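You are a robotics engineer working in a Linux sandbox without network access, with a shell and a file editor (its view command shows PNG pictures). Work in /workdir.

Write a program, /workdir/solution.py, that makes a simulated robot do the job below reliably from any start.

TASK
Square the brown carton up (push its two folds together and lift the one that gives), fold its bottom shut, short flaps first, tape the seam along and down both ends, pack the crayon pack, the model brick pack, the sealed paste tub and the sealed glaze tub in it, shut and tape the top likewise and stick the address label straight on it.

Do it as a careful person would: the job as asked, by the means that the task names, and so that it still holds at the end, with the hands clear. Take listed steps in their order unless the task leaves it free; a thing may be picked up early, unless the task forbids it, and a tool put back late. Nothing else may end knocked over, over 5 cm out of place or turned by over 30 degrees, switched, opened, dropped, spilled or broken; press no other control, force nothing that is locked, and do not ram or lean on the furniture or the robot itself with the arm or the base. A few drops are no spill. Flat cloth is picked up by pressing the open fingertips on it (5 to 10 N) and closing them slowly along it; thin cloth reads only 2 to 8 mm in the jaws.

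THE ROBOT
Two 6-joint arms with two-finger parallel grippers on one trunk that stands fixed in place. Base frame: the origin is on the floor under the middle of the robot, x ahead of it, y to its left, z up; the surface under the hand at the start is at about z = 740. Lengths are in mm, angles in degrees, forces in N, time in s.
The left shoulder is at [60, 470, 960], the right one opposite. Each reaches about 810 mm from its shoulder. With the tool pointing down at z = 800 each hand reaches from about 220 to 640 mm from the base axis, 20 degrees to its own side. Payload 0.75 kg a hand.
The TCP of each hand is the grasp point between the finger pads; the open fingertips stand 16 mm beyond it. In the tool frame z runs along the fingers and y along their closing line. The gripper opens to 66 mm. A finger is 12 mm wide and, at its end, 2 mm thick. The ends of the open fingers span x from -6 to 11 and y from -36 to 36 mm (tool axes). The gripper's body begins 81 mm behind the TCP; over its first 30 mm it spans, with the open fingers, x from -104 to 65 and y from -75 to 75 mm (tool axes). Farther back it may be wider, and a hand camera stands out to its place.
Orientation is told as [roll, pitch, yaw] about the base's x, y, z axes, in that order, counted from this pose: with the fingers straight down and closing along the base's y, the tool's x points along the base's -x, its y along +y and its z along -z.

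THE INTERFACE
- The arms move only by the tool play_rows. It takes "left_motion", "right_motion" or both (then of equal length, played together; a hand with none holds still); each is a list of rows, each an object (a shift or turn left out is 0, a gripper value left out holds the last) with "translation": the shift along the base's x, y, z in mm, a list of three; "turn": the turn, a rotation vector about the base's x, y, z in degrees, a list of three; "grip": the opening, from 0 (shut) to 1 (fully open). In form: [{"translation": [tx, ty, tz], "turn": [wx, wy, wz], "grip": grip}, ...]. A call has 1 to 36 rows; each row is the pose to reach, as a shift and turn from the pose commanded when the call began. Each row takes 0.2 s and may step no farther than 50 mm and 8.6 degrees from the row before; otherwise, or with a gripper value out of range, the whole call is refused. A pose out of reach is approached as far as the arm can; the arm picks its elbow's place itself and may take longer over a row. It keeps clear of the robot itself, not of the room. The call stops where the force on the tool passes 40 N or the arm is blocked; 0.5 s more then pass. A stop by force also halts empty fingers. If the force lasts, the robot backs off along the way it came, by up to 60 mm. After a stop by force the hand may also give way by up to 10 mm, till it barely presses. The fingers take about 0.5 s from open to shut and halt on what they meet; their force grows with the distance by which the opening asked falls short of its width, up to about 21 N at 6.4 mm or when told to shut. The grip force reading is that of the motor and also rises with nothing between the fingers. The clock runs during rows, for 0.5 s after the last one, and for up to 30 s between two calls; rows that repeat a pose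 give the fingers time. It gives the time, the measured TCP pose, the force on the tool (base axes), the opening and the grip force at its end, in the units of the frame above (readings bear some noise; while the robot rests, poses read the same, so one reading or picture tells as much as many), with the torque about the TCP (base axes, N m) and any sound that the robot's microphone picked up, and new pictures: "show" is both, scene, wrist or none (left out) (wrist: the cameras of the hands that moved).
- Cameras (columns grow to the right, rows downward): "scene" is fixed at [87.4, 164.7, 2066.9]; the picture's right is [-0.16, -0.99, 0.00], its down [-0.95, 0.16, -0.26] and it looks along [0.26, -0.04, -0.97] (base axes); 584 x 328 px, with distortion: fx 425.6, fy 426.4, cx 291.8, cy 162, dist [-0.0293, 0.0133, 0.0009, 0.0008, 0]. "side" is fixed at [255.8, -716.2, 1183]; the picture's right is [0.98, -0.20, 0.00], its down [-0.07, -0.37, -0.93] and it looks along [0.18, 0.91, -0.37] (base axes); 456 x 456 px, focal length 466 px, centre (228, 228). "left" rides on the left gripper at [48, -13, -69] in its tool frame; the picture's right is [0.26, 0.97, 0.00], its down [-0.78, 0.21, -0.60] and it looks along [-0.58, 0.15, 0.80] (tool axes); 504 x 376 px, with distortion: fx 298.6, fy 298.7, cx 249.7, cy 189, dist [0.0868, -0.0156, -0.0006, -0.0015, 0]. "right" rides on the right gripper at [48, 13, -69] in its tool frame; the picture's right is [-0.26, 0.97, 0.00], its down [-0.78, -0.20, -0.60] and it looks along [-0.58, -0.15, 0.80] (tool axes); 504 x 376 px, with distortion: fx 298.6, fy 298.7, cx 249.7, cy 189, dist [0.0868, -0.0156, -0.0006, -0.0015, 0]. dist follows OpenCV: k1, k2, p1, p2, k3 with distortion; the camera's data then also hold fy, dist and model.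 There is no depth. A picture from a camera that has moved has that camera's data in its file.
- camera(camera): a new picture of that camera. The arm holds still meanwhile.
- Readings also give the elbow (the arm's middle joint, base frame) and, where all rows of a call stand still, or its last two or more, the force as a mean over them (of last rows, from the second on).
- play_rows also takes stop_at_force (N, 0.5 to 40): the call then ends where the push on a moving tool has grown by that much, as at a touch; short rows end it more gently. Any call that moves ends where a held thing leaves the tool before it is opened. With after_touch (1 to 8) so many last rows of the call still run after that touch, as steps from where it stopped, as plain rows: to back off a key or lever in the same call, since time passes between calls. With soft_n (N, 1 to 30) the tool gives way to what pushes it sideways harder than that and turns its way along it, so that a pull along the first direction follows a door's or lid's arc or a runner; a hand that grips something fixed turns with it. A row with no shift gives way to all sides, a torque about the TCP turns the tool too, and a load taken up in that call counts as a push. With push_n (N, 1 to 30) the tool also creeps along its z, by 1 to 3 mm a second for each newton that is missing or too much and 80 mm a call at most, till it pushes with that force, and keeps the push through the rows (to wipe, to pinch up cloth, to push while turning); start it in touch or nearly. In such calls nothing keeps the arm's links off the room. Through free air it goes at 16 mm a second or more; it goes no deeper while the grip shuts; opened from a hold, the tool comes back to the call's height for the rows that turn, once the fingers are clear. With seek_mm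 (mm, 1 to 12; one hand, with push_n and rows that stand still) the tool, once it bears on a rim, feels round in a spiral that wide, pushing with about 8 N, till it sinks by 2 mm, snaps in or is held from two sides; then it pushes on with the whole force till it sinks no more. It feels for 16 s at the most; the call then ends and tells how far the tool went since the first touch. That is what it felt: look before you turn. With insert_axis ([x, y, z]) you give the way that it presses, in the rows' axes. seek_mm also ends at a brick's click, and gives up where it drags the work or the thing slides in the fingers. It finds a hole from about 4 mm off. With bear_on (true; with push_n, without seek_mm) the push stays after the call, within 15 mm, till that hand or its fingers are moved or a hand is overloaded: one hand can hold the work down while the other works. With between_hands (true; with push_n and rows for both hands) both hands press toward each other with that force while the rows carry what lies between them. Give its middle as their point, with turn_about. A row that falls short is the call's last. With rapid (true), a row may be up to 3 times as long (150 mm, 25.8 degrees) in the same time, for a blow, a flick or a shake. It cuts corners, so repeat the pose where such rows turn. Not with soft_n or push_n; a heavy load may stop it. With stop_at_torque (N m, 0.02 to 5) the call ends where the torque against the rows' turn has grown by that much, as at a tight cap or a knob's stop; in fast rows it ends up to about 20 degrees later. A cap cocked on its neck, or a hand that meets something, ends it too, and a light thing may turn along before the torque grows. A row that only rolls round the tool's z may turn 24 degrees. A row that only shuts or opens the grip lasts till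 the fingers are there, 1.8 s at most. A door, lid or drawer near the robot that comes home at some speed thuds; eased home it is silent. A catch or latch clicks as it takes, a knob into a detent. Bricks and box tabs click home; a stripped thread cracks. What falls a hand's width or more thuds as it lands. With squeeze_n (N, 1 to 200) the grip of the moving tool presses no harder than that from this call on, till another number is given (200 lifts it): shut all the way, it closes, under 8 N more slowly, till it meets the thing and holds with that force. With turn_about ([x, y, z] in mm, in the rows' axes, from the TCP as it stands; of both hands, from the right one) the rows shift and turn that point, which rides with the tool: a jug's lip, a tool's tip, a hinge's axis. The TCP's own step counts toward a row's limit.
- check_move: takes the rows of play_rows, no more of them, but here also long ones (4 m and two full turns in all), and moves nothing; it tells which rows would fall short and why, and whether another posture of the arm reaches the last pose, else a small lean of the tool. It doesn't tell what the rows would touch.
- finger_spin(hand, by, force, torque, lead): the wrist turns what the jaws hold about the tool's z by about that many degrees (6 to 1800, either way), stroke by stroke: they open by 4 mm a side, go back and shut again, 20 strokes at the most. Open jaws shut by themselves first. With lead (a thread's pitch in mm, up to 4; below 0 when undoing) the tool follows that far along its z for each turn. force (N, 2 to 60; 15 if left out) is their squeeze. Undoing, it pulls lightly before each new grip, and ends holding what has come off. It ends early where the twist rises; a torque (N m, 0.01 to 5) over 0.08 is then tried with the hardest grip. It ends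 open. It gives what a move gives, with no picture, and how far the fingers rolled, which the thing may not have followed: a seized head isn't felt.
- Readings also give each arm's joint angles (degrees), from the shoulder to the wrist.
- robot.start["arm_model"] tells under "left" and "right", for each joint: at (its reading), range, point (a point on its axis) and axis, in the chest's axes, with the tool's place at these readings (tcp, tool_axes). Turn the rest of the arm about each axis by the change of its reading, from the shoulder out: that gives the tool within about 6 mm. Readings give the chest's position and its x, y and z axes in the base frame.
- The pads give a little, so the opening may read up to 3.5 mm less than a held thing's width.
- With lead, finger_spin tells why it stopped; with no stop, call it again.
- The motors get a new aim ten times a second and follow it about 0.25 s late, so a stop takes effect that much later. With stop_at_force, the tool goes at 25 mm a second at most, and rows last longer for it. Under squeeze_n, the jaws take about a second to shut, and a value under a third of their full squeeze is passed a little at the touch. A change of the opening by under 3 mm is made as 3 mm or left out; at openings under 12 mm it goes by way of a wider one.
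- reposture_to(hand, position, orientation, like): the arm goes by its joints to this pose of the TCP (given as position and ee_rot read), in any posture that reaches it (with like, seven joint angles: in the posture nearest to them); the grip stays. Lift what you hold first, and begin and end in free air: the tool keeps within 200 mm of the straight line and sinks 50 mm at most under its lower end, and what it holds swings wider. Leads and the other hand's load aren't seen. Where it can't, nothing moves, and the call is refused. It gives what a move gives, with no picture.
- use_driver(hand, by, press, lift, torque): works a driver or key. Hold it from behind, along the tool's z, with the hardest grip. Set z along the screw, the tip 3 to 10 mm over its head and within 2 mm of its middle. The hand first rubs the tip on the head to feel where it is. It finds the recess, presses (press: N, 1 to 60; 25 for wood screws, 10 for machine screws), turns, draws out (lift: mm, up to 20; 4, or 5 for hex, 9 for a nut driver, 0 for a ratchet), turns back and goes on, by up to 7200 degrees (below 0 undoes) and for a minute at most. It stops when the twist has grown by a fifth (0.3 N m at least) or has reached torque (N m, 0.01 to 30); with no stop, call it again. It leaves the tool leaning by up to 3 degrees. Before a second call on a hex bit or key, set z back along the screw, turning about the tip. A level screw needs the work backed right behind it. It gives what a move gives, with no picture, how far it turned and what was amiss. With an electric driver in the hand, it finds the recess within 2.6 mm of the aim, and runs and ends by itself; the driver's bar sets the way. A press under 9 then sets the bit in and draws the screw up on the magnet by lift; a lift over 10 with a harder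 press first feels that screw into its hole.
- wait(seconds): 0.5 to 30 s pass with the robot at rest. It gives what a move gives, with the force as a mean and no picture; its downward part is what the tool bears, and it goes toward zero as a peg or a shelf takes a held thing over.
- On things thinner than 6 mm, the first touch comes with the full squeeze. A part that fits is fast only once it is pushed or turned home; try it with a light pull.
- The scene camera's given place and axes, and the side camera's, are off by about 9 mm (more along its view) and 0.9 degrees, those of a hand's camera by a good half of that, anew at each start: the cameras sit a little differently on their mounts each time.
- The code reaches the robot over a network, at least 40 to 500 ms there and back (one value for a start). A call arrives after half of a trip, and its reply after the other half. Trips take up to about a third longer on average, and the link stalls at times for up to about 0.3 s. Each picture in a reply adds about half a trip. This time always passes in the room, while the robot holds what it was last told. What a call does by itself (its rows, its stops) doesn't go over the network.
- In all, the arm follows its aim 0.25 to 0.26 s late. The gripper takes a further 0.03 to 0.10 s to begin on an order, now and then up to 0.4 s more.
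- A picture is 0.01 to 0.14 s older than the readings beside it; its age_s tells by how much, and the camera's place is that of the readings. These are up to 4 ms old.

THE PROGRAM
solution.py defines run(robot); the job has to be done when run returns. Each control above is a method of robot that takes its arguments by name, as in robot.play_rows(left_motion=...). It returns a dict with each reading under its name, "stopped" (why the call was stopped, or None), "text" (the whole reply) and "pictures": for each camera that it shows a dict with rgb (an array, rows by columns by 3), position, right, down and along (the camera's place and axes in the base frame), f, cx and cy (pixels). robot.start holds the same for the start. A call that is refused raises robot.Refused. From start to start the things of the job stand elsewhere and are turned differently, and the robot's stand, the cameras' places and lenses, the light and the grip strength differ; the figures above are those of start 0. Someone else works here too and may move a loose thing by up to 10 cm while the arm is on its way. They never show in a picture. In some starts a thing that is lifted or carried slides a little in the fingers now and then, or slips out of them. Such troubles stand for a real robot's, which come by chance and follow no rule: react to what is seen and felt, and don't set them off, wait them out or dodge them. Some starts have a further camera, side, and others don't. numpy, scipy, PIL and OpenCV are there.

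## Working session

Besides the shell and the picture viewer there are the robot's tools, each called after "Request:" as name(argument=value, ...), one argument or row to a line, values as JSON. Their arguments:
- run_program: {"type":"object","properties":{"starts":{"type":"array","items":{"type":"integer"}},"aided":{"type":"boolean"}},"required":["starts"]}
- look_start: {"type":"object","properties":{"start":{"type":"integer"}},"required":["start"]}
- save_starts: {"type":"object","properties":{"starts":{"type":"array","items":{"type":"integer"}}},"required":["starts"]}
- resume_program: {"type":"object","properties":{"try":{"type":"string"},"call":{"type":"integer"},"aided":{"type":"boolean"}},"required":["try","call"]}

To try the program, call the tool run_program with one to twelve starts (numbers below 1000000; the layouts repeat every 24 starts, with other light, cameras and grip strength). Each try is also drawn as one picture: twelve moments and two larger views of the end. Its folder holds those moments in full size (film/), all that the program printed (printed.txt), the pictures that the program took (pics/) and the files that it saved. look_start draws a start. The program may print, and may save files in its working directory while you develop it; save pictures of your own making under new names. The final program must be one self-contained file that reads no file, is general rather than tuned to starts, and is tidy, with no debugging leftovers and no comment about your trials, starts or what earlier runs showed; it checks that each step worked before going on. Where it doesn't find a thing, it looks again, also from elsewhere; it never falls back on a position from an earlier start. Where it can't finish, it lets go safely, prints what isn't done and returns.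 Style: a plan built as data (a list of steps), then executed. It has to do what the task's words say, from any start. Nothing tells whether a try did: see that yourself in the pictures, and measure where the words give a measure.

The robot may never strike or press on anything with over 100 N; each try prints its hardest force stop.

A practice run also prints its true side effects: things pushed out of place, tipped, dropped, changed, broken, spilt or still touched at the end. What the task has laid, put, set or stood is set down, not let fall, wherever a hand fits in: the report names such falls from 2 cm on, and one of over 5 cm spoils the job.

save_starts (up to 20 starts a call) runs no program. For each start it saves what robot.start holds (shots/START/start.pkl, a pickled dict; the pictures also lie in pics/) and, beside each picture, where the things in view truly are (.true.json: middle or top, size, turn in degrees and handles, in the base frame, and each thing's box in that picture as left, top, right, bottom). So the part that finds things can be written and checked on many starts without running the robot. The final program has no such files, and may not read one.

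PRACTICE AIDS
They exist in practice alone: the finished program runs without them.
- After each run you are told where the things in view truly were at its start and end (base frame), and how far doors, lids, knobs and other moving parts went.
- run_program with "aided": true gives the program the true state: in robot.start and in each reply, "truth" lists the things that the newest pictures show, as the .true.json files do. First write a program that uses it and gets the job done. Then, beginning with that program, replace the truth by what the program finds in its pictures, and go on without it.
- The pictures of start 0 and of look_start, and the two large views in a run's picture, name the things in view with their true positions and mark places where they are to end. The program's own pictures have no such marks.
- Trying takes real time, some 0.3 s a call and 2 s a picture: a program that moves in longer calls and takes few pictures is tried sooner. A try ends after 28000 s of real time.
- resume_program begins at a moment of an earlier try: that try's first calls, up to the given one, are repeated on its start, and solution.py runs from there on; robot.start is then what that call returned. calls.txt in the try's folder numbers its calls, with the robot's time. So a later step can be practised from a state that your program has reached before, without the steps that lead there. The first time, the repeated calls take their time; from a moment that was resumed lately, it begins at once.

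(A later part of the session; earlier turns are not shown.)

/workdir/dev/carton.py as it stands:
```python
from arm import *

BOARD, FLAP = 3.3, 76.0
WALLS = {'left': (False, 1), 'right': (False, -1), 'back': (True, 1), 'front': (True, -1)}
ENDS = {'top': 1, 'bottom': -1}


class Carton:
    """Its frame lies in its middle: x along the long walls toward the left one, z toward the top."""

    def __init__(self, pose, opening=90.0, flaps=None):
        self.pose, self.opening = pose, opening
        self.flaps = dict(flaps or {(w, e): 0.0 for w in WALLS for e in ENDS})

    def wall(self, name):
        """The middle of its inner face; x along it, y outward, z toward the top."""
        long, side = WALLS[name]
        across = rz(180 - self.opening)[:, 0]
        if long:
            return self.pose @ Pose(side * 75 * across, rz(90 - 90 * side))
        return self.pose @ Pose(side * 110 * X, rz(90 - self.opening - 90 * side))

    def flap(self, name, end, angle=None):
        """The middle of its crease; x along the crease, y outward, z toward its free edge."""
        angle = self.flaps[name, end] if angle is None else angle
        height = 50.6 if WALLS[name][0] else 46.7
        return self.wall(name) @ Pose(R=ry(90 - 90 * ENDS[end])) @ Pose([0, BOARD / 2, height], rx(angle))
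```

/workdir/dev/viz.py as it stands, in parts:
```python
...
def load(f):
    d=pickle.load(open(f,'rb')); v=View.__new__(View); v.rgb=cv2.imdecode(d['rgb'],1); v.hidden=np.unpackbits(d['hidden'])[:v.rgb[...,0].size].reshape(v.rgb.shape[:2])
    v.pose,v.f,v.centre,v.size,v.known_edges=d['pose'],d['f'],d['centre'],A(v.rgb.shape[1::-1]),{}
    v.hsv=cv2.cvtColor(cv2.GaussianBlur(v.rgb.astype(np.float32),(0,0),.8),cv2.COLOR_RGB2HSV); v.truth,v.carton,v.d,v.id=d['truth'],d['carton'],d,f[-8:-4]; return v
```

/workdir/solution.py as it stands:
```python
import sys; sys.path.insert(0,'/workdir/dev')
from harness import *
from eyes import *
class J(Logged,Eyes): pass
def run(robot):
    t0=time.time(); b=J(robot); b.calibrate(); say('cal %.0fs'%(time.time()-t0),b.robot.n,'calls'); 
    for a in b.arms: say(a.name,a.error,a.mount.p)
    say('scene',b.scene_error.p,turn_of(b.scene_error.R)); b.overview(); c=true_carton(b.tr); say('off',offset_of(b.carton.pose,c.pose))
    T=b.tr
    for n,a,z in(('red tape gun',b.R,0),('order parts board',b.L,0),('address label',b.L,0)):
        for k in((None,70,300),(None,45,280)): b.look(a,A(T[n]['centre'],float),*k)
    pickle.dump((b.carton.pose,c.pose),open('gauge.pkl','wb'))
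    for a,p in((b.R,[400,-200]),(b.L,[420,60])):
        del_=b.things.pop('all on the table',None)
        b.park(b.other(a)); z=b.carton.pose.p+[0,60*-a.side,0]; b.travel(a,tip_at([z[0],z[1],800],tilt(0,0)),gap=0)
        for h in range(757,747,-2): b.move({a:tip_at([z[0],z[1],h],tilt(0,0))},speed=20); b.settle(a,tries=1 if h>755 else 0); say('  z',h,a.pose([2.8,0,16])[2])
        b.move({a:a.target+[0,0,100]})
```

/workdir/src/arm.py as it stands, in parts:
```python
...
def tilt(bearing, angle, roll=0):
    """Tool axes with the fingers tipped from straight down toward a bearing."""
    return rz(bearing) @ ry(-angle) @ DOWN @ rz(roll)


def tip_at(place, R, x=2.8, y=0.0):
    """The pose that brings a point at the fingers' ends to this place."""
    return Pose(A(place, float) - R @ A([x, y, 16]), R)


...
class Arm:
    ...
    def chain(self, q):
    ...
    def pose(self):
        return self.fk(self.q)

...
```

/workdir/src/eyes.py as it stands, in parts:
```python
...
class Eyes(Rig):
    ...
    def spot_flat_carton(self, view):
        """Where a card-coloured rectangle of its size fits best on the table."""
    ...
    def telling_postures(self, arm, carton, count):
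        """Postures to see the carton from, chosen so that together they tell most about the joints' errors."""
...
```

```bash
cd /workdir; ls runs/070_start11 runs/070_start11/pics; cat > tmp/t1.py <<'E'
import sys; sys.path.insert(0,'/workdir/dev')
from viz import *
from eyes import *
class Fake: 
    start=pickle.load(open('/workdir/shots/11/start.pkl','rb'))
b=Eyes(Fake)
for a in b.arms: a.goal=a.q=a.ik(tip_at([290,-430*a.side,1030],tilt(0,10)))
v=load(glob.glob('/workdir/runs/070_start11/v*s.pkl')[0]); c=b.spot_flat_carton(v); print(c.pose.p)
for q in b.telling_postures(b.R,c,9): print(q,b.R.fk(q).p,b.R.chain(q)[2])
E
python3 tmp/t1.py; for f in runs/070_start11/pics/*right.json; do python3 -c "
import json,sys; d=json.load(open('$f')); print('$f'[-16:],d['position'])"; done
```

```text
runs/070_start11:
calls.txt
film
film.png
log.txt
pics
printed.txt
solution.py
v001s.pkl

runs/070_start11/pics:
000_left.json
000_left.png
000_right.json
000_right.png
000_scene.json
000_scene.png
000_side.json
000_side.png
009_scene.json
009_scene.png
013_right.json
013_right.png
017_right.json
017_right.png
021_right.json
021_right.png
026_right.json
026_right.png
030_right.json
030_right.png
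[340.  -95.  745.9]
[ 5.7 13.1 96.6 53.3 94.2 39.5] [ 397.1 -275.7 1030.6] [ 466.7 -429.1 1137.8]
[ 23.6  17.4  75.8  13.7 100.2 -71. ] [ 408.4 -266.9 1023.2] [ 469.  -291.3 1211.9]
[ 91.2  31.5  76.4 -39.  105.4 -18.4] [172.5 -70.4 965.9] [  49.3   23.4 1092.1]
[ 62.6  33.3  57.2  -3.8  84.9 137. ] [316.1  -4.9 976.8] [ 296.9  -13.  1175.4]
[107.8   5.4 123.6 110.6 -71.7  80.2] [ 128.9 -103.7  972.9] [ -38.  -164.2 1064.3]
[114.1 -12.9 134.3 114.9 -61.4  37.9] [  86.6 -139.7  996.4] [ -41.  -244.  1109.3]
[ 114.1  -12.9  134.3  -65.1   61.4 -142.1] [  86.6 -139.7  996.4] [ -41.  -244.  1109.3]
[  10.6   18.3   93.8 -124.9  -83.3 -106.7] [ 431.  -235.   999.2] [ 481.9 -391.  1113. ]
[  18.4   22.5   73.6 -145.2  -79.4  -28.7] [ 487.5 -209.8 1018. ] [ 504.5 -322.1 1182.2]
s/000_right.json [302.5, -27.9, 1066.2]
s/013_right.json [402.8, -307.5, 1109.1]
s/017_right.json [420.9, -323.9, 1085.9]
s/021_right.json [123.8, -77.7, 1035.1]
s/026_right.json [307.8, 43.4, 1046.3]
s/030_right.json [80.9, -94.4, 1043.9]
```

```bash
cd /workdir; grep -n "^def \|^[A-Z_]* *=" dev/dbg.py | cut -c1-100 | head -70; sed -n '/^def spat/,/^def fold_long/p' dev/dbg.py
```

```text
4:LOG=open('log.txt','w')
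5:def say(*a): print(*a,file=LOG,flush=True)
35:def tilt(az,t,roll=0): return rz(az)@ry(-t)@DOWN@rz(roll)
36:def tipat(p,Rm,x=2.8,y=0): return Pose(A(p,float)-Rm@A([x,y,16]),Rm)
37:def lookpose(arm,eye,at,up):
40:def gunpose(p,az,lean):
45:def true_carton(now,prev):
62:def flat0(): return Carton(Pose([395,-85,745.9],np.column_stack([Y,Z,X])),2.0)
63:def ct(b,tag,*cams):
70:def spat(p,az,t,roll=90,gap=66):
73:def crack(b,dx=70):
92:def fixed22():
96:def space(b,arm,gap=None,skip=(),box=None,other=True):
101:def follow(arm,path,near):
109:def postures(arm,path):
115:def travel(b,arm,path,gap=None,**k):
126:def check(b,arm,path,gap,tag='',**k):
137:def lying(x,y,th):
139:def pinch(c,w,e,along,deep,lean,roll=0):
142:def corners(c):
144:def standup(b,spot=(495,-60)):
163:def stand(x,y,th=90,yaw=0,up=False):
166:def resumed(robot,box):
170:def azim(v): return np.degrees(np.arctan2(v[1],v[0]))
171:def sq(c,th=90):
174:def straddle(c,w,e,h,g,t=24,roll=-90,out=0):
178:GUN_GRIP=Pose([562.5,-445.5,769]).inv()@tipat([378,-412,744],DOWN)
179:def tape_path(mid,az,down=50,press=0,l0=10,l1=55,l2=30):
186:GUN_BALLS=A([(0,0,z,14) for z in(-18,0,18)]+[(-14,22,z,9) for z in(-20,0,20)]+[(-45,12,0,30)]+[(
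187:def hold_gun(b,grip=GUN_GRIP):
189:def true_grip(b,tag='',cams=('scene','side')):
197:def others(b):
200:def taus(b,a):
205:def carry(b,goal,e='bottom'):
210:def overfold(b,e='bottom'):
218:def fold_long(b,e='bottom',tl=46,roll=-25):
231:GUN_GRIP=Pose([562.5,-445.5,769]).inv()@tipat([378,-412,744],DOWN@rz(180))
232:def hold_gun(b,grip=GUN_GRIP):
234:def look(b,arm,at,eye,tag=None,gap=None,need=20):
249:def clamp(pose,side,p,out=0):
254:def flip(b,goal,way=1,f=9,p0=30,p1=-35):
272:def tumble(b,goal,at,f=7,gap=50,p=9):
292:def flip(b,goal):
296:def spread(b,walls,e='top',peak=-110):
314:ITEMS={'crayon pack':((100,46,20),8),'model brick pack':((72,46,34),21),'sealed paste tub':((52,
315:SPOTS={'crayon pack':[(-22,-15)],'model brick pack':[(26,-30),(-20,-30)],'sealed paste tub':[(-1
316:def pack(b,names=ITEMS):
341:def carry(b,goal,e='bottom',w='back',lean=30,roll=180):
346:def stand(x,y,th=90,yaw=0,up=False):
350:def raise_long(b,e='top',peak=25,gap=44):
367:def fold_short(b,e='bottom',peak=115):
377:def tape(b,e,G0=Pose([562.5,-445.5,769]),down=62):
416:def handover(b,e):
424:def true_grip2(b):
435:def tau6(b):
def spat(p,az,t,roll=90,gap=66):
    """the lower finger's tip at p"""
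    Rm=tilt(az,t,roll); s=-np.sign(Rm[2,1]); return tipat(p,Rm,2.8,s*(gap/2+2.8))
def crack(b,dx=70):
    L,R=b.arms
    RD=tilt(45,10)
    b.sync(R,R.ik(tipat([395,-85,800],RD,7.7))); b.move({R:tipat([395,-85,746],RD,7.7)},speed=40)
    b.move({R:tipat([395+dx,-92,746],RD,7.7)},speed=40); b.move({R:R.target+[0,0,100]}); c=b.ct('drag','side','scene')
    pin=c.flap('front','bottom')([0,0,76]); u=c.pose.R[:,2]; v=c.pose.R[:,0]; pin=pin-v*25; pin[2]=0
    B=c.wall('front').p-v*110-u*100
    PL=lambda s,z,t=38:spat(pin+u*s+Z*z,-10,t,90,0)
    def PR(th,s,under=3.3,du=0):
        d=-v*np.cos(np.radians(th))+Z*np.sin(np.radians(th)); n=-v*np.sin(np.radians(th))-Z*np.cos(np.radians(th))
        return spat(B+d*(146.6-s)+n*under+u*du,65,40,90)
    b.sync(L,L.ik(PL(-8,830))); b.sync(R,R.ik(PR(2,-10)+[0,0,80]))
    b.move({L:PL(-8,760),R:PR(2,-10)+[0,0,15]},grips={L:0}); b.move({L:PL(-8,744),R:PR(2,-10,7.5)},speed=25)
    b.move({L:PL(3,743)},speed=15); b.move({L:PL(3,735)},speed=15); b.rep(L)
    b.move({R:PR(2,12,7.5)},speed=15); b.rep(R)
    b.move({R:[PR(th,15,7.5) for th in(6,12,20,30)]},speed=25); b.ct('cracked','side'); assert b.box.opening>15
    b.move({L:[PL(3,735,t) for t in(42,46)]}); b.rep(L)
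    return PL,PR
from world import *
def fixed22():
    B=lambda c,s,yaw=0:Block(Pose(c,rz(yaw)),s)
    return dict(table=B([600,0,640],[1600,2000,200]),bench=B([-120,0,735],[600,2000,200]),board=B([350,250,764],[170,200,48]),feeder=B([553,245,778],[126,120,78]),
      gun=B([421,-395,769],[307,125,58]),leaflet=Block(Pose([752,-85,868],ry(36)),[12,420,320]))
def space(b,arm,gap=None,skip=(),box=None,other=True):
    bl=dict(getattr(b,'fixed',None) or fixed22()); box=box or getattr(b,'box',None)
    if box: bl.update(blocks_of(box))
    o=b.L if arm is b.R else b.R
    return Space(arm,{k:v for k,v in bl.items() if k not in skip},balls(o,o.goal,o.gap) if other else None,gap)
def follow(arm,path,near):
    qs=[arm.ik(path[0],near)]
    for p,n in zip(path,path[1:]):
        m=int(max(A(p.apart(n))/[15,4]))+1
        for k in range(1,m+1): qs.append(arm.ik(p.toward(n,k/m),qs[-1]))
    qs=A(qs)
    if min(room(q) for q in qs)<0 or (len(qs)>1 and np.abs(np.diff(qs,axis=0)).max()>25): raise Unreachable(str(qs[[0,-1]].round()))
    return qs
def postures(arm,path):
    out=[]; q=arm.ik(path[0]); 
    for near in(q,A([*q[:3],wrap(q[3]+180),-q[4],wrap(q[5]+180)])):
        try: out.append(follow(arm,path,near))
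        except Unreachable as e: pass
    return out
def travel(b,arm,path,gap=None,**k):
    """to the first pose of path, in a posture that can follow it"""
    if isinstance(path,Pose): path=[path]
    c=postures(arm,path)
    if not c: raise Unreachable('no posture '+str([arm.ik(p).round() for p in path]))
    qs=max(c,key=lambda qs:min(min(room(q) for q in qs),20)*10-np.abs(qs[0]-arm.goal).sum()*.1)
    sp=space(b,arm,gap,**k); way=sp.route(arm.goal,qs[0])
    d=sp.distances(qs[0]); say('  travel',arm.name[0],len(way),qs[0].round(),qs[-1].round(),'clear %.0f'%d.min(),sp.names[d.argmin()])
    if gap is not None: b.grip({arm:gap},hold=3)
    for q in way: b.swing({arm:q})
    say('   off',arm.q-arm.goal); b.sync(arm,way[-1])
def check(b,arm,path,gap,tag='',**k):
    try: c=postures(arm,path)
    except Unreachable: c=[]
    sp=space(b,arm,gap,**k)
    for qs in c:
        d=A([sp.distances(q,False) for q in qs]).min(0); f=A([sp.distances(q) for q in qs]).min(0)
        print(tag,qs[0].round(),qs[-1].round(),'room %.0f'%min(room(q) for q in qs),'J5 %.0f'%np.abs(qs[:,4]).min(),'body %.0f'%d.min(),sp.names[d.argmin()],'fing',{sp.names[i]:int(f[i]) for i in np.argsort(f)[:3]})
    if not c: print(tag,'none')
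Dev.travel=travel; Dev.space=space; Dev.check=check
class Fake:
    def __init__(s,start=22): s.start=pickle.load(open(f'/workdir/shots/{start}/start.pkl','rb'))
def lying(x,y,th):
    c=Carton(Pose([0,0,0],np.column_stack([Y,Z,X])),th); c.pose=c.pose+(A([x,y,743.3])-c.wall('front').p); return c
def pinch(c,w,e,along,deep,lean,roll=0):
    """tool pose for a pinch on a flap; the tool leans in the flap's plane"""
    F=c.flap(w,e); return F@Pose([along,0,76-deep],ry(180+lean)@rz(roll))
def corners(c):
    return np.vstack([B.pose(A([[i,j,k] for i in(-.5,.5) for j in(-.5,.5) for k in(-.5,.5)])*B.size) for B in blocks_of(c).values()])
def standup(b,spot=(495,-60)):
    L,R=b.arms; c=b.box
    piv=c.flap('front','top')([0,1.65,76]); ax=c.pose.R[:,0]
    G=pinch(c,'back','bottom',0,15,33,0)
    def rot(a,P): return Pose(piv)@Pose(R=turn(ax*a))@Pose(-piv)@P
    start=Pose(G.p,rot(28,G).R)+[0,0,15]
    path=[start@Pose([0,0,-50]),start]+[Pose(rot(a,G).p,rot(28,G).R)+[0,0,15*(1-a/28)] for a in(7,14,21,28)]
    b.travel(R,path,gap=60); b.move({R:path[1:2]},speed=50); b.move({R:path[2:]},speed=60,grips={R:30}); b.ct('hooked','side')
    b.grip({R:0},hold=4); c=b.ct('pinched','side','scene'); b.rep(R)
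    held=R.pose.inv()@c.pose
    up=Pose([spot[0],spot[1],740+126.6],np.column_stack([Y,X,-Z])); up=up+(A([*spot,0])-Carton(up,c.opening).wall('back').p)*[1,1,0]
    end=up@held.inv()
    b.move({R:R.target+[0,0,40]})
    q1=R.ik(end+[0,0,50],A([0,0,0,R.goal[3],60,R.goal[5]])); say(R.goal,q1)
    for u in np.linspace(0,1,4):
        P=corners(Carton(R.fk(R.goal+(q1-R.goal)*u)@held,c.opening)); say('   ',P.min(0),P.max(0))
    b.swing({R:q1}); b.rep(R); c=b.ct('hung','side','scene')
    held=R.target.inv()@c.pose
    b.move({R:up@held.inv()},speed=40); b.rep(R); b.ct('stood','side','scene')
def stand(x,y,th=90,yaw=0,up=False):
    """yaw 0: long axis along y, left wall to the left"""
    return Carton(Pose([x,y,740+(53.9 if up else 126.6)],rz(yaw)@(np.column_stack([Y,-X,Z]) if up else np.column_stack([Y,X,-Z]))),th)
def resumed(robot,box):
    b=Dev(robot); b.box=box; b.fixed=fixed22()
    for a in b.arms: b.sync(a,a.q)
    return b
def azim(v): return np.degrees(np.arctan2(v[1],v[0]))
def sq(c,th=90):
    """upright copy"""
    s=np.sign(c.pose.R[2,2]); x=unit(c.pose.R[:,0]*[1,1,0]); return Carton(Pose(c.pose.p,np.column_stack([x,np.cross(s*Z,x),s*Z])),th,c.flaps)
def straddle(c,w,e,h,g,t=24,roll=-90,out=0):
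    """outer fingertip on the wall's outer face, h under the crease"""
    F=c.flap(w,e,0); Rm=tilt(azim(-F.R[:,1]),t,roll); s=np.sign(Rm[:,1]@F.R[:,1])
    return tipat(F([0,1.65+out,-h]),Rm,2.8,s*g/2)
GUN_GRIP=Pose([562.5,-445.5,769]).inv()@tipat([378,-412,744],DOWN)
def tape_path(mid,az,down=50,press=0,l0=10,l1=55,l2=30):
    t=A([np.cos(np.radians(az)),np.sin(np.radians(az)),0]); r=12-press; H=113.3; out=[]
    P=lambda s,z,l:gunpose(mid+t*s+Z*z,az,l)
    out+=[P(-H-r,-down,l0),P(-H-r,0,l0)]
    out+=[P(-H-r*np.cos(a),r*np.sin(a),l0) for a in np.radians([30,60,90])]
    out+=[P(-H+60,r,l0),P(H,r,l1)]+[P(H+r*np.cos(a),r*np.sin(a),l1) for a in np.radians([60,30,0])]+[P(H+r,-down,l1),P(H+r+5,-down,l2)]
    return out
GUN_BALLS=A([(0,0,z,14) for z in(-18,0,18)]+[(-14,22,z,9) for z in(-20,0,20)]+[(-45,12,0,30)]+[(-105.5+30*np.cos(a),60.5+30*np.sin(a),0,32) for a in np.arange(6)*np.pi/3]+[(a,33.5,0,19) for a in(-180,-215,-250,-280)],float)
def hold_gun(b,grip=GUN_GRIP):
    b.R.load=(.3,grip.inv()([-110,35,0])); b.R.carried=np.column_stack([grip.inv()(GUN_BALLS[:,:3]),GUN_BALLS[:,3]]); b.fixed.pop('gun',None)
def true_grip(b,tag='',cams=('scene','side')):
    t=None
    for c in cams: b.cam(c,tag or None); t=b.now.get('red tape gun',t)
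    if t is None: say('no gun'); return getattr(b,'gg',GUN_GRIP)
    G=lambda x:Pose(GUN_GRIP.p+[x[1],0,x[2]],ry(x[0])@GUN_GRIP.R)
    def res(x):
        g=b.R.pose@G(x).inv(); return np.r_[g([-141.5,50.5,0])-t['centre'],g([-235.5,33.5,0])-t['handles'][0],2*(np.degrees(np.arccos(g.R[2,2]))-t['tilt'])]
    s=least_squares(res,np.zeros(3)); b.gg=G(s.x); say('  grip',s.x,'res',np.abs(s.fun).max().round(1),'roller',(b.R.pose@b.gg.inv()).p); return b.gg
def others(b):
    for n,t in b.now.items():
        if not any(k in n for k in('brown carton','pack','tub','feeder','board','gun','leaflet')): say('   +',t)
def taus(b,a):
    tool,el,wr,J=a.chain(a.q); piv=[a.shoulder,a.shoulder,el,wr,wr,wr]
    F=A(b.reply[a.name+'_contact_force']); T=A(b.reply[a.name+'_ft_torque'])
    tau=A([j@(T+np.cross(tool.p-p,F)/1000) for j,p in zip(J,piv)]); d=a.q-a.solve(a.aim,a.q)
    say('      tau',np.round(tau,2).tolist(),'q-cmd',np.round(d,2).tolist())
def carry(b,goal,e='bottom'):
    L,R=b.arms; c=sq(b.box); G=pinch(c,'back',e,0,15,30,180); G2=pinch(goal,'back',e,0,15,30,180)
    b.travel(R,[G@Pose([0,0,-45]),G,G2],gap=30); b.move({R:G},speed=50); b.settle(R); b.grip({R:0},hold=4)
    b.move({R:[G+[0,0,3],G2+[0,0,3],G2]},speed=50); b.settle(R); b.grip({R:30}); b.move({R:G2@Pose([0,0,-60])})
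    b.box=Carton(goal.pose,90,c.flaps); return b.ct('carried','scene','side')
def overfold(b,e='bottom'):
    L,R=b.arms; c=sq(b.box)
    S=lambda h,g,out=1:{a:straddle(c,w,e,h,g,24,r,out) for a,w,r in((L,'left',-90),(R,'right',90))}
    for a in(R,L): b.travel(a,[S(-60,60)[a],S(38,60)[a]],gap=60)
    b.move(S(-20,60,4)); b.settle(L,R); b.move(S(36,60),speed=30)
    for g in(50,40,30,22,17,17): b.move(S(37,g),speed=30,grips={L:g,R:g},hold=2)
    b.robot.wait(seconds=3); b.move(S(37,60,3),speed=30,grips={L:60,R:60}); b.move(S(-70,60,3))
    b.box.flaps['left',e]=b.box.flaps['right',e]=90; return b.ct('overfolded','side','scene')
def fold_long(b,e='bottom',tl=46,roll=-25):
```

```bash
cd /workdir; sed -n '218,230p;272,376p;416,423p' dev/dbg.py; for r in 022 023 024 025 026 027 028 029 030 031; do ls -d runs/${r}_* 2>/dev/null; done | tr '\n' ' '
```

```text
def fold_long(b,e='bottom',tl=46,roll=-25):
    L,R=b.arms; c=sq(b.box); az=azim(c.pose.R[:,0]); t=c.pose.R[:,0]; co=lambda a:np.cos(np.radians(a))
    far,near=('back','front') if c.pose.R[0,1]>0 else ('front','back')
    F=lambda ang,out=4.5,r=62:{a:tipat(c.flap(w,e,ang)([0,out,r])+t*s*13*co(ang),tilt(z,38+(tl-38)*co(ang),roll*co(ang))) for a,w,z,s in((R,far,az,1),(L,near,az+180,-1))}
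    N=lambda ang,f=7:{a:-c.flap(w,e,ang).R[:,1]*f for a,w in((R,far),(L,near))}
    O=lambda ang:F(ang,9*co(ang)+1,62-ang/8)
    a0=min(0,c.flaps[far,e],c.flaps[near,e])
    for a in(R,L): b.travel(a,[F(a0,24,72)[a],F(45)[a],F(92)[a]],gap=0)
    b.move(F(a0,18,70)); b.settle(L,R)
    for ang in(a0/2,0,15,30,45,60,75,90): b.move(O(ang),speed=40,forces=N(ang))
    b.move(O(92),forces=N(90,11)); b.ct('shut','scene'); b.robot.wait(seconds=4)
    for ang,f in((70,3),(50,0),(35,0)): b.move(O(ang),speed=40,forces=N(ang,f))
    b.move({a:a.target+[0,0,40] for a in b.arms}); b.box.flaps['back',e]=b.box.flaps['front',e]=52; return b.ct('long','scene','side')
def tumble(b,goal,at,f=7,gap=50,p=9):
    """two-hand carry to goal (a pose); at = (y,z) of the hold in the carton"""
    L,R=b.arms; c=b.box; S=((L,1),(R,-1)); d=unit((c.pose.R[2]+goal.R[2])*[0,1,1])
    def hand(P,s,out=0):
        Rm=axes(-s*X*np.cos(np.radians(p))-d*np.sin(np.radians(p)),np.cross(d,X))
        if Rm[:,0]@d>0: Rm=Rm@rz(180)
        return P@tipat([s*(113.3+out),*at],Rm,7.7)
    mid=Pose([0,*at]); poses=[c.pose,c.pose+[0,0,8]]
    for u in np.linspace(0,1,9)[1:]:
        P=(c.pose@mid).toward(goal@mid,u)@mid.inv(); poses.append(P+[0,0,max(0,750-corners(Carton(P,90,c.flaps))[:,2].min())])
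    poses.append(goal+[0,0,-1])
    path={a:[hand(P,s) for P in poses] for a,s in S}
    for a,s in S: b.check(a,path[a],gap,a.name,skip=list(blocks_of(c)))
    for a,s in S: b.travel(a,[hand(c.pose,s,25)]+path[a],gap=gap)
    b.move({a:hand(c.pose,s,3) for a,s in S}); b.settle(L,R)
    b.move({a:path[a][0] for a,s in S},speed=20,forces={a:-s*f*c.pose.R[:,0] for a,s in S})
    b.move({a:path[a][1:-1] for a,s in S},speed=60,forces={a:-s*f*goal.R[:,0] for a,s in S})
    b.box=Carton(poses[-2],90,c.flaps); k=b.ct('air','scene','side'); say('     off',k.pose.p-poses[-2].p,turn_of(k.pose.R@poses[-2].R.T)); b.rep()
    b.move({a:path[a][-1] for a,s in S},speed=25); b.move({a:hand(goal,s,25) for a,s in S},speed=30,forces={L:0*Z,R:0*Z})
    b.box=Carton(goal,90,c.flaps); return b.ct('tumbled','scene','side')
def flip(b,goal):
    c=sq(b.box); half=Pose(c.pose.p,c.pose.R@rx(90)); az=(azim(c.pose.R[:,0])+azim(goal.pose.R[:,0]))/2
    half=Pose([*(c.pose.p+goal.pose.p)[:2]/2,740+78.3],rz(az-azim(c.pose.R[:,0]))@half.R); up=np.sign(half.R[2,1])
    b.box=c; tumble(b,half,(35*up,0)); tumble(b,goal.pose,(35*up,40))
def spread(b,walls,e='top',peak=-110):
    L,R=b.arms; c=sq(b.box); az=azim(c.pose.R[:,0]); t=c.pose.R[:,0]; co=lambda a:np.cos(np.radians(a))
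    if walls=='long':
        far,near=('back','front') if c.pose.R[0,1]>0 else ('front','back'); W={R:far,L:near}
        F=lambda ang,inn=0,r=62:{a:tipat(c.flap(W[a],e,ang)([0,-4.5-inn,r])+t*s*15,tilt(z,30,0)) for a,z,s in((R,az,-1),(L,az+180,1))}; gap=0
    else:
        W={L:'left',R:'right'}; gap=50
        F=lambda ang,inn=0,r=62:{a:tipat(c.flap(W[a],e,ang)([0,-3-inn,r]),tilt(z,12+max(0,-ang-40)*.2,180)) for a,z in((R,az),(L,az+180))}
    angs=list(range(-15,peak,-15))+[peak]
    for a in(R,L): b.check(a,[F(k)[a] for k in[0]+angs],gap,walls,skip=[(W[a],e)])
    for a in(R,L): b.travel(a,[F(0,12,100)[a]]+[F(k)[a] for k in angs],gap=gap)
    b.move(F(0,12)); b.settle(L,R)
    for k in angs:
        b.move(F(k),speed=40,forces={a:c.flap(W[a],e,k).R[:,1]*6 for a in W})
        if k%30==0 or k==peak: b.ct('sp%d'%k,'scene','side')
    b.robot.wait(seconds=3); b.move({a:a.target+[0,0,30] for a in W},speed=40,forces={L:0*Z,R:0*Z}); b.move({a:a.target+[0,0,90] for a in W})
    for w in W.values(): b.box.flaps[w,e]=peak*.6
    return b.ct('spread','scene','side')
ITEMS={'crayon pack':((100,46,20),8),'model brick pack':((72,46,34),21),'sealed paste tub':((52,52,40),26),'sealed glaze tub':((42,42,38),25)}
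SPOTS={'crayon pack':[(-22,-15)],'model brick pack':[(26,-30),(-20,-30)],'sealed paste tub':[(-14,42)],'sealed glaze tub':[(31,-5)]}
def pack(b,names=ITEMS):
    L,R=b.arms; b.fixed=fixed22(); b.fixed['board']=Block(Pose([350,250,744]),[170,200,8])
    foot={n:Pose([*b.tr[n]['centre'][:2],748],rz(b.tr[n]['yaw'])) for n in ITEMS}
    for n in ITEMS: b.fixed[n]=Block(foot[n]+[0,0,ITEMS[n][0][2]/2],ITEMS[n][0])
    for n in names:
        (l,w,h),tip=ITEMS[n]; c=sq(b.box); del b.fixed[n]; sp=space(b,L,w+10); best=[]; fl=Pose([*c.pose.p[:2],747.3],rz(azim(c.pose.R[:,0])))
        for p in(-18,-9,0,9,18):
          for off in((-15,0,15) if l>w else(0,)):
            G=tipat([off,0,tip+abs(p)*.08],ry(p)@DOWN); picks=[]; puts=[]
            for yaw in((0,180) if l>w else range(0,360,30)):
                T=foot[n]@Pose(R=rz(yaw))@G
                try: picks+=[(min(sp.clearance(q[0],False),min(room(k) for k in q)),T) for q in postures(L,[T,T+[0,0,60]])]
                except Unreachable: pass
            for yaw in((90,270) if l>w else(75,90,105,255,270,285)):
                Ts=[fl@Pose([s,m,0],rz(yaw))@G for s,m in SPOTS[n]]
                try: puts+=[(min(min(sp.clearance(k,False) for k in q[::2]),min(room(k) for k in q)),Ts) for q in postures(L,[Ts[0]+[0,0,120]]+Ts+[Ts[-1]+[0,0,120]])]
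                except Unreachable: pass
            if picks and puts:
                a,d=max(picks,key=lambda x:x[0]),max(puts,key=lambda x:x[0]); best.append((min(a[0],d[0],20)-abs(off)*.05-abs(p)*.02,a[0],d[0],p,off,a[1],d[1],G))
        sc,*info,T,Ts,G=max(best,key=lambda x:x[0]); say(n,A(info))
        b.travel(L,[T+[0,0,50],T],gap=66); b.move({L:T+[0,0,25]}); b.settle(L); b.move({L:T},speed=40); b.grip({L:w-5},hold=4); say('  gap',L.gap)
        b.move({L:T+[0,0,70]},speed=60); L.carried=np.column_stack([G.inv()([[x,0,h/2] for x in np.linspace(-(l-w)/2,(l-w)/2,3)]),[np.hypot(w,h)/2]*3])
        b.travel(L,[Ts[0]+[0,0,130]]+Ts); b.move({L:Ts[0]+[0,0,30]},speed=60); b.settle(L); b.move({L:[k+[0,0,3] for k in Ts]+Ts[-1:]},speed=30); b.rep(L)
        b.grip({L:w+8}); L.carried=np.zeros((0,4)); b.move({L:Ts[-1]+[0,0,130]},speed=60); b.cam('left',n[-9:-4].strip()); k=b.ct('packed','scene','side')
        say('  ',[(m[:8],k.pose.inv()(b.tr[m]['centre']).round().tolist(),b.tr[m]['yaw'],b.tr[m]['tilt']) for m in ITEMS])
def carry(b,goal,e='bottom',w='back',lean=30,roll=180):
    L,R=b.arms; c=sq(b.box); G=pinch(c,w,e,0,15,lean,roll); G2=pinch(goal,w,e,0,15,lean,roll)
    b.travel(R,[G@Pose([0,0,-45]),G,G2],gap=30); b.move({R:G},speed=50); b.settle(R); b.grip({R:0},hold=4)
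    b.move({R:[G+[0,0,3],G2+[0,0,3],G2]},speed=50); b.settle(R); b.grip({R:30}); b.move({R:G2@Pose([0,0,-60])})
    b.box=Carton(goal.pose,90,c.flaps); return b.ct('carried','scene','side')
def stand(x,y,th=90,yaw=0,up=False):
    c=Carton(Pose([x,y,740+(52.4 if up else 126.5)],rz(yaw)@(np.column_stack([Y,-X,Z]) if up else np.column_stack([Y,X,-Z]))),th)
    if up: c.flaps.update({(w,'bottom'):90 for w in WALLS})
    return c
def raise_long(b,e='top',peak=25,gap=44):
    L,R=b.arms; c=sq(b.box); az=azim(c.pose.R[:,0]); t=c.pose.R[:,0]
    far,near=('back','front') if c.pose.R[0,1]>0 else ('front','back'); W={R:far,L:near}
    def F(ang,out=0,up=0):
        o={}
        for a,z,s in((R,az,-1),(L,az+180,1)):
            Rm=tilt(z,30,0); n=c.wall(W[a]).R[:,1]; o[a]=tipat(c.flap(W[a],e,ang)([0,1.65,76])+n*out+t*s*20+Z*up+Rm[:,2]*(12 if ang<0 else 12),Rm,2.8,np.sign(Rm[:,1]@n)*gap/2)
        return o
    a0=min(c.flaps[w,e] for w in W.values()); angs=list(np.linspace(a0,peak,8))
    for a in(R,L): b.check(a,[F(k)[a] for k in angs],gap,'raise',skip=[(W[a],e)],other=False)
    for a in(R,L): b.travel(a,[F(a0,9,45)[a]]+[F(k)[a] for k in angs],gap=gap)
    b.move(F(a0,9)); b.settle(L,R); b.move(F(a0),speed=20)
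    for k in angs[1:]:
        b.move(F(k),speed=40,forces={a:-c.wall(W[a]).R[:,1]*6 for a in W}); b.ct('ra%d'%k,'scene','side')
    b.move(F(peak-35),speed=40,forces={L:0*Z,R:0*Z}); b.move({a:a.target+[0,0,50] for a in W})
    for w in W.values(): b.box.flaps[w,e]=0
    return b.ct('raised','scene','side')
def fold_short(b,e='bottom',peak=115):
    L,R=b.arms; c=sq(b.box); az=azim(c.pose.R[:,0]); W={L:'left',R:'right'}
    P=lambda a,out=4,r=60:{m:tipat(c.flap(w,e,a)([0,out,r]),tilt(az+(180 if m is L else 0),22,180)) for m,w in W.items()}
    for m in(R,L): b.travel(m,[P(0,30)[m],P(0)[m],P(90)[m]],gap=60)
    b.move(P(0,14)); b.settle(L,R)
    for a in list(range(15,peak,20))+[peak]: b.move(P(a,4,60 if a<80 else 52),speed=50,forces={m:-c.flap(w,e,a).R[:,1]*5 for m,w in W.items()})
    b.ct('short','scene','side'); b.move(P(70),speed=50,forces={L:0*Z,R:0*Z}); b.move({m:[P(k,8)[m] for k in(45,20)] for m in W})
    for w in W.values(): b.box.flaps[w,e]=68
    return b.ct('short2','scene','side')

def handover(b,e):
    L,R=b.arms; c=sq(b.box); az=azim(c.pose.R[:,0]); t=c.pose.R[:,0]; n=np.cross(t,Z); near='front' if c.pose.R[0,1]>0 else 'back'
    def H(ang,up=0):
        Rm=tilt(az+180,25,0); return tipat(c.flap(near,e,ang)([0,1.65,42])+t*72+Z*up,Rm,7.7,-np.sign(Rm[:,1]@n)*34.5)
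    b.move({L:[tipat(c.flap(near,e,k)([0,6,58])-t*5,L.target.R) for k in(65,40,20)]},speed=50,forces={L:0*Z}); b.move({L:L.target+(Z*35+t*50-n*10)})
    b.box.flaps[near,e]=35; b.ct('let','scene'); b.travel(L,[H(25,25),H(90)],gap=66); b.move({L:H(25,4)}); b.settle(L)
    b.move({L:[H(k) for k in(45,60,75,90)]},speed=30,forces={L:-Z*12}); b.move({L:H(90)},forces={L:-Z*24},hold=1); b.ct('hand','scene','side'); b.rep()
    b.move({R:R.target+(Z*40-t*40)},forces={R:0*Z}); b.box.flaps[near,e]=90; b.ct('over','scene','side')
runs/022_start22 runs/023_start22 runs/024_start22 runs/025_start22 runs/026_start22 runs/027_start22 runs/028_start22 runs/029_start22 runs/030_start22 runs/031_start22 
```

```bash
cd /workdir; for r in 022 024 026 027 028; do echo "== $r"; tail -n +2 runs/${r}_start22/solution.py | cut -c1-260; done
```

```text
== 022
from dbg import *
def run(robot):
    b=Dev(robot); L,R=b.arms
    c=open_up(b); b.sync(L,L.ik(tipat([330,250,1000],tilt(-45,20))))
    F=c.flap('back','bottom'); u=c.pose.R[:,2]; v=c.pose.R[:,0]
    d=u*np.cos(np.radians(45))+v*np.sin(np.radians(45))
    g=tipat(F([0,0,76])+u*28+v*5,axes(d,Z)); q=R.ik(g+(-d*60)); say(q,g.R[:,0],R.ik(g,q))
    b.move({R:R.target+[-20,-20,40]}); b.sync(R,q); b.move({R:g},speed=60); b.settle(R); b.grip({R:0},hold=5); c=b.ct('pinch','side'); b.rep(R)
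    H=c.pose.inv()@R.target
    up=Pose([440,-40,740+126.6],np.column_stack([Y,X,-Z]))
    b.move({R:R.target+[0,0,60]},speed=80,hold=2); b.ct('lift','side')
    q=R.ik((up+[0,0,50])@H,R.goal); say(q)
    b.swing({R:q},hold=3); c=b.ct('air','side','scene')
    b.move({R:(up+[0,0,-3])@H},speed=30); b.ct('down','side'); b.grip({R:66}); b.move({R:R.target+(-R.target.R[:,2]*70)}); b.ct('free','side','scene')
== 024
from dbg import *
def run(robot):
    b=Dev(robot); L,R=b.arms
    PL,PR=crack(b); lo=30
    for top,hold in((90,0),(90,20),(135,0),(135,20)):
        b.move({R:[PR(th,20,5,60 if top>90 else 0) for th in list(range(lo,top,10))+[top]]},speed=60)
        if hold: b.read(robot.wait(seconds=hold))
        b.ct('to%d_%d'%(top,hold),'side')
        th=top
        while th>25 and b.box.opening<th+8:
            b.move({R:[PR(th-k,20,5,60 if top>90 else 0) for k in(7,14)]},speed=60); th-=14; b.ct('back%d'%th,'side')
        lo=th
    c=b.box; c=Carton(c.wall('front')@Pose([0,-75,0],rz(180)),88); say(c.pose.p,c.pose.R)
    def PF(a,r=62,out=6): return spat(c.flap('right','bottom',a)([0,out,r]),50,50,90,0)
    b.move({R:[R.target+[0,-30,0],PF(0,62,70)]},grips={R:0},speed=80); b.ct('pre','side')
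    for a in(0,20,40,60,80,95,75,55,35,15):
        b.move({R:PF(a)},speed=50); b.ct('flap%d'%a,'side'); b.rep(R)
== 026
from dbg import *
def run(robot):
    b=Dev(robot); L,R=b.arms
    PL,PR=crack(b)
    b.move({R:[PR(th,20,5) for th in range(40,111,10)]},speed=60); b.ct('top','side'); b.rep()
    b.move({R:[PR(th,20,5) for th in range(100,29,-10)]},speed=60)
    b.move({R:[R.target+[-40,-30,-5],R.target+[-60,-60,100]],L:[L.target+[0,0,12],L.target+[-60,0,60],L.target+[-60,160,160]]},speed=60); b.ct('rest','side','scene')
    standup(b); c=b.box
    def boxat(th):
        k=Carton(c.pose,th); k.pose=k.pose+(c.wall('back').p-k.wall('back').p); return k
    P=lambda th,a,out=4:tipat(boxat(th).flap('left','bottom',a)([0,out,55]),tilt(-90,25,180))
    b.travel(L,[P(c.opening,0,30),P(90,0),P(90,90)],gap=0)
    for th,a in((60,0),(75,0),(90,0),(90,15),(90,30),(90,50),(90,70),(90,90),(90,70),(90,50),(90,30),(90,0)):
        b.move({L:P(th,a)},speed=50); b.ct('%d_%d'%(th,a),'scene'); b.rep()
    b.ct('end','side')
== 027
from dbg import *
def run(robot):
    b=resumed(robot,stand(424,-58)); L,R=b.arms
    b.move({L:[L.target+[0,60,0],L.target+[0,90,50]]},speed=50); b.grip({R:30}); b.move({R:R.target@Pose([0,0,-70])},speed=50); c=b.ct('free','scene','side')
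    az=azim(c.pose.R[:,0])
    def P(w,th,a,out=4,e=12):
        F=sq(c,th).flap(w,'bottom',a); s=np.sign(F.R[:,0]@(c.wall('front' if w=='left' else 'back').p-c.pose.p))
        return tipat(F([s*e,out,58]),tilt(az+(180 if w=='left' else 0),25,180))
    for arm,w in((L,'left'),(R,'right')): b.travel(arm,[P(w,c.opening,0,30),P(w,90,0),P(w,90,90)],gap=0)
    for th,a in((c.opening,0),(75,15),(85,30),(90,50),(90,70),(90,90),(90,105),(90,90),(90,70),(90,50),(90,30),(90,0)):
        b.move({L:P('left',th,a),R:P('right',th,a)},speed=50); b.ct('%d_%d'%(th,a),'scene'); b.rep()
        if a in(50,105): b.cam('side','%d'%a)
    b.ct('end','side')
== 028
from dbg import *
def run(robot):
    b=resumed(robot,stand(424,-58)); L,R=b.arms
    b.move({L:L.target+[0,60,12],R:R.target+[0,0,15]},speed=50); c=b.ct('free','scene')
    def boxat(th):
        k=Carton(c.pose,th); k.pose=k.pose+(c.wall('back').p-k.wall('back').p); return k
    def P(th): return tipat(boxat(th).flap('left','bottom',3)([0,4,30]),tilt(-90-max(0,th-110)*-.8,30,180))
    for top,hold in((120,0),(120,0),(120,28),(120,28),(150,0),(150,28)):
        b.move({L:[P(th) for th in range(70,top+1,10)]},speed=60); b.ct('at%d'%top,'scene')
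        if hold: b.read(robot.wait(seconds=hold)); b.ct('  held','scene')
        b.move({L:[P(th) for th in range(top,49,-10)]},speed=60); b.ct('    rest','scene')
    b.read(robot.wait(seconds=28)); b.ct('later','scene','side')
```

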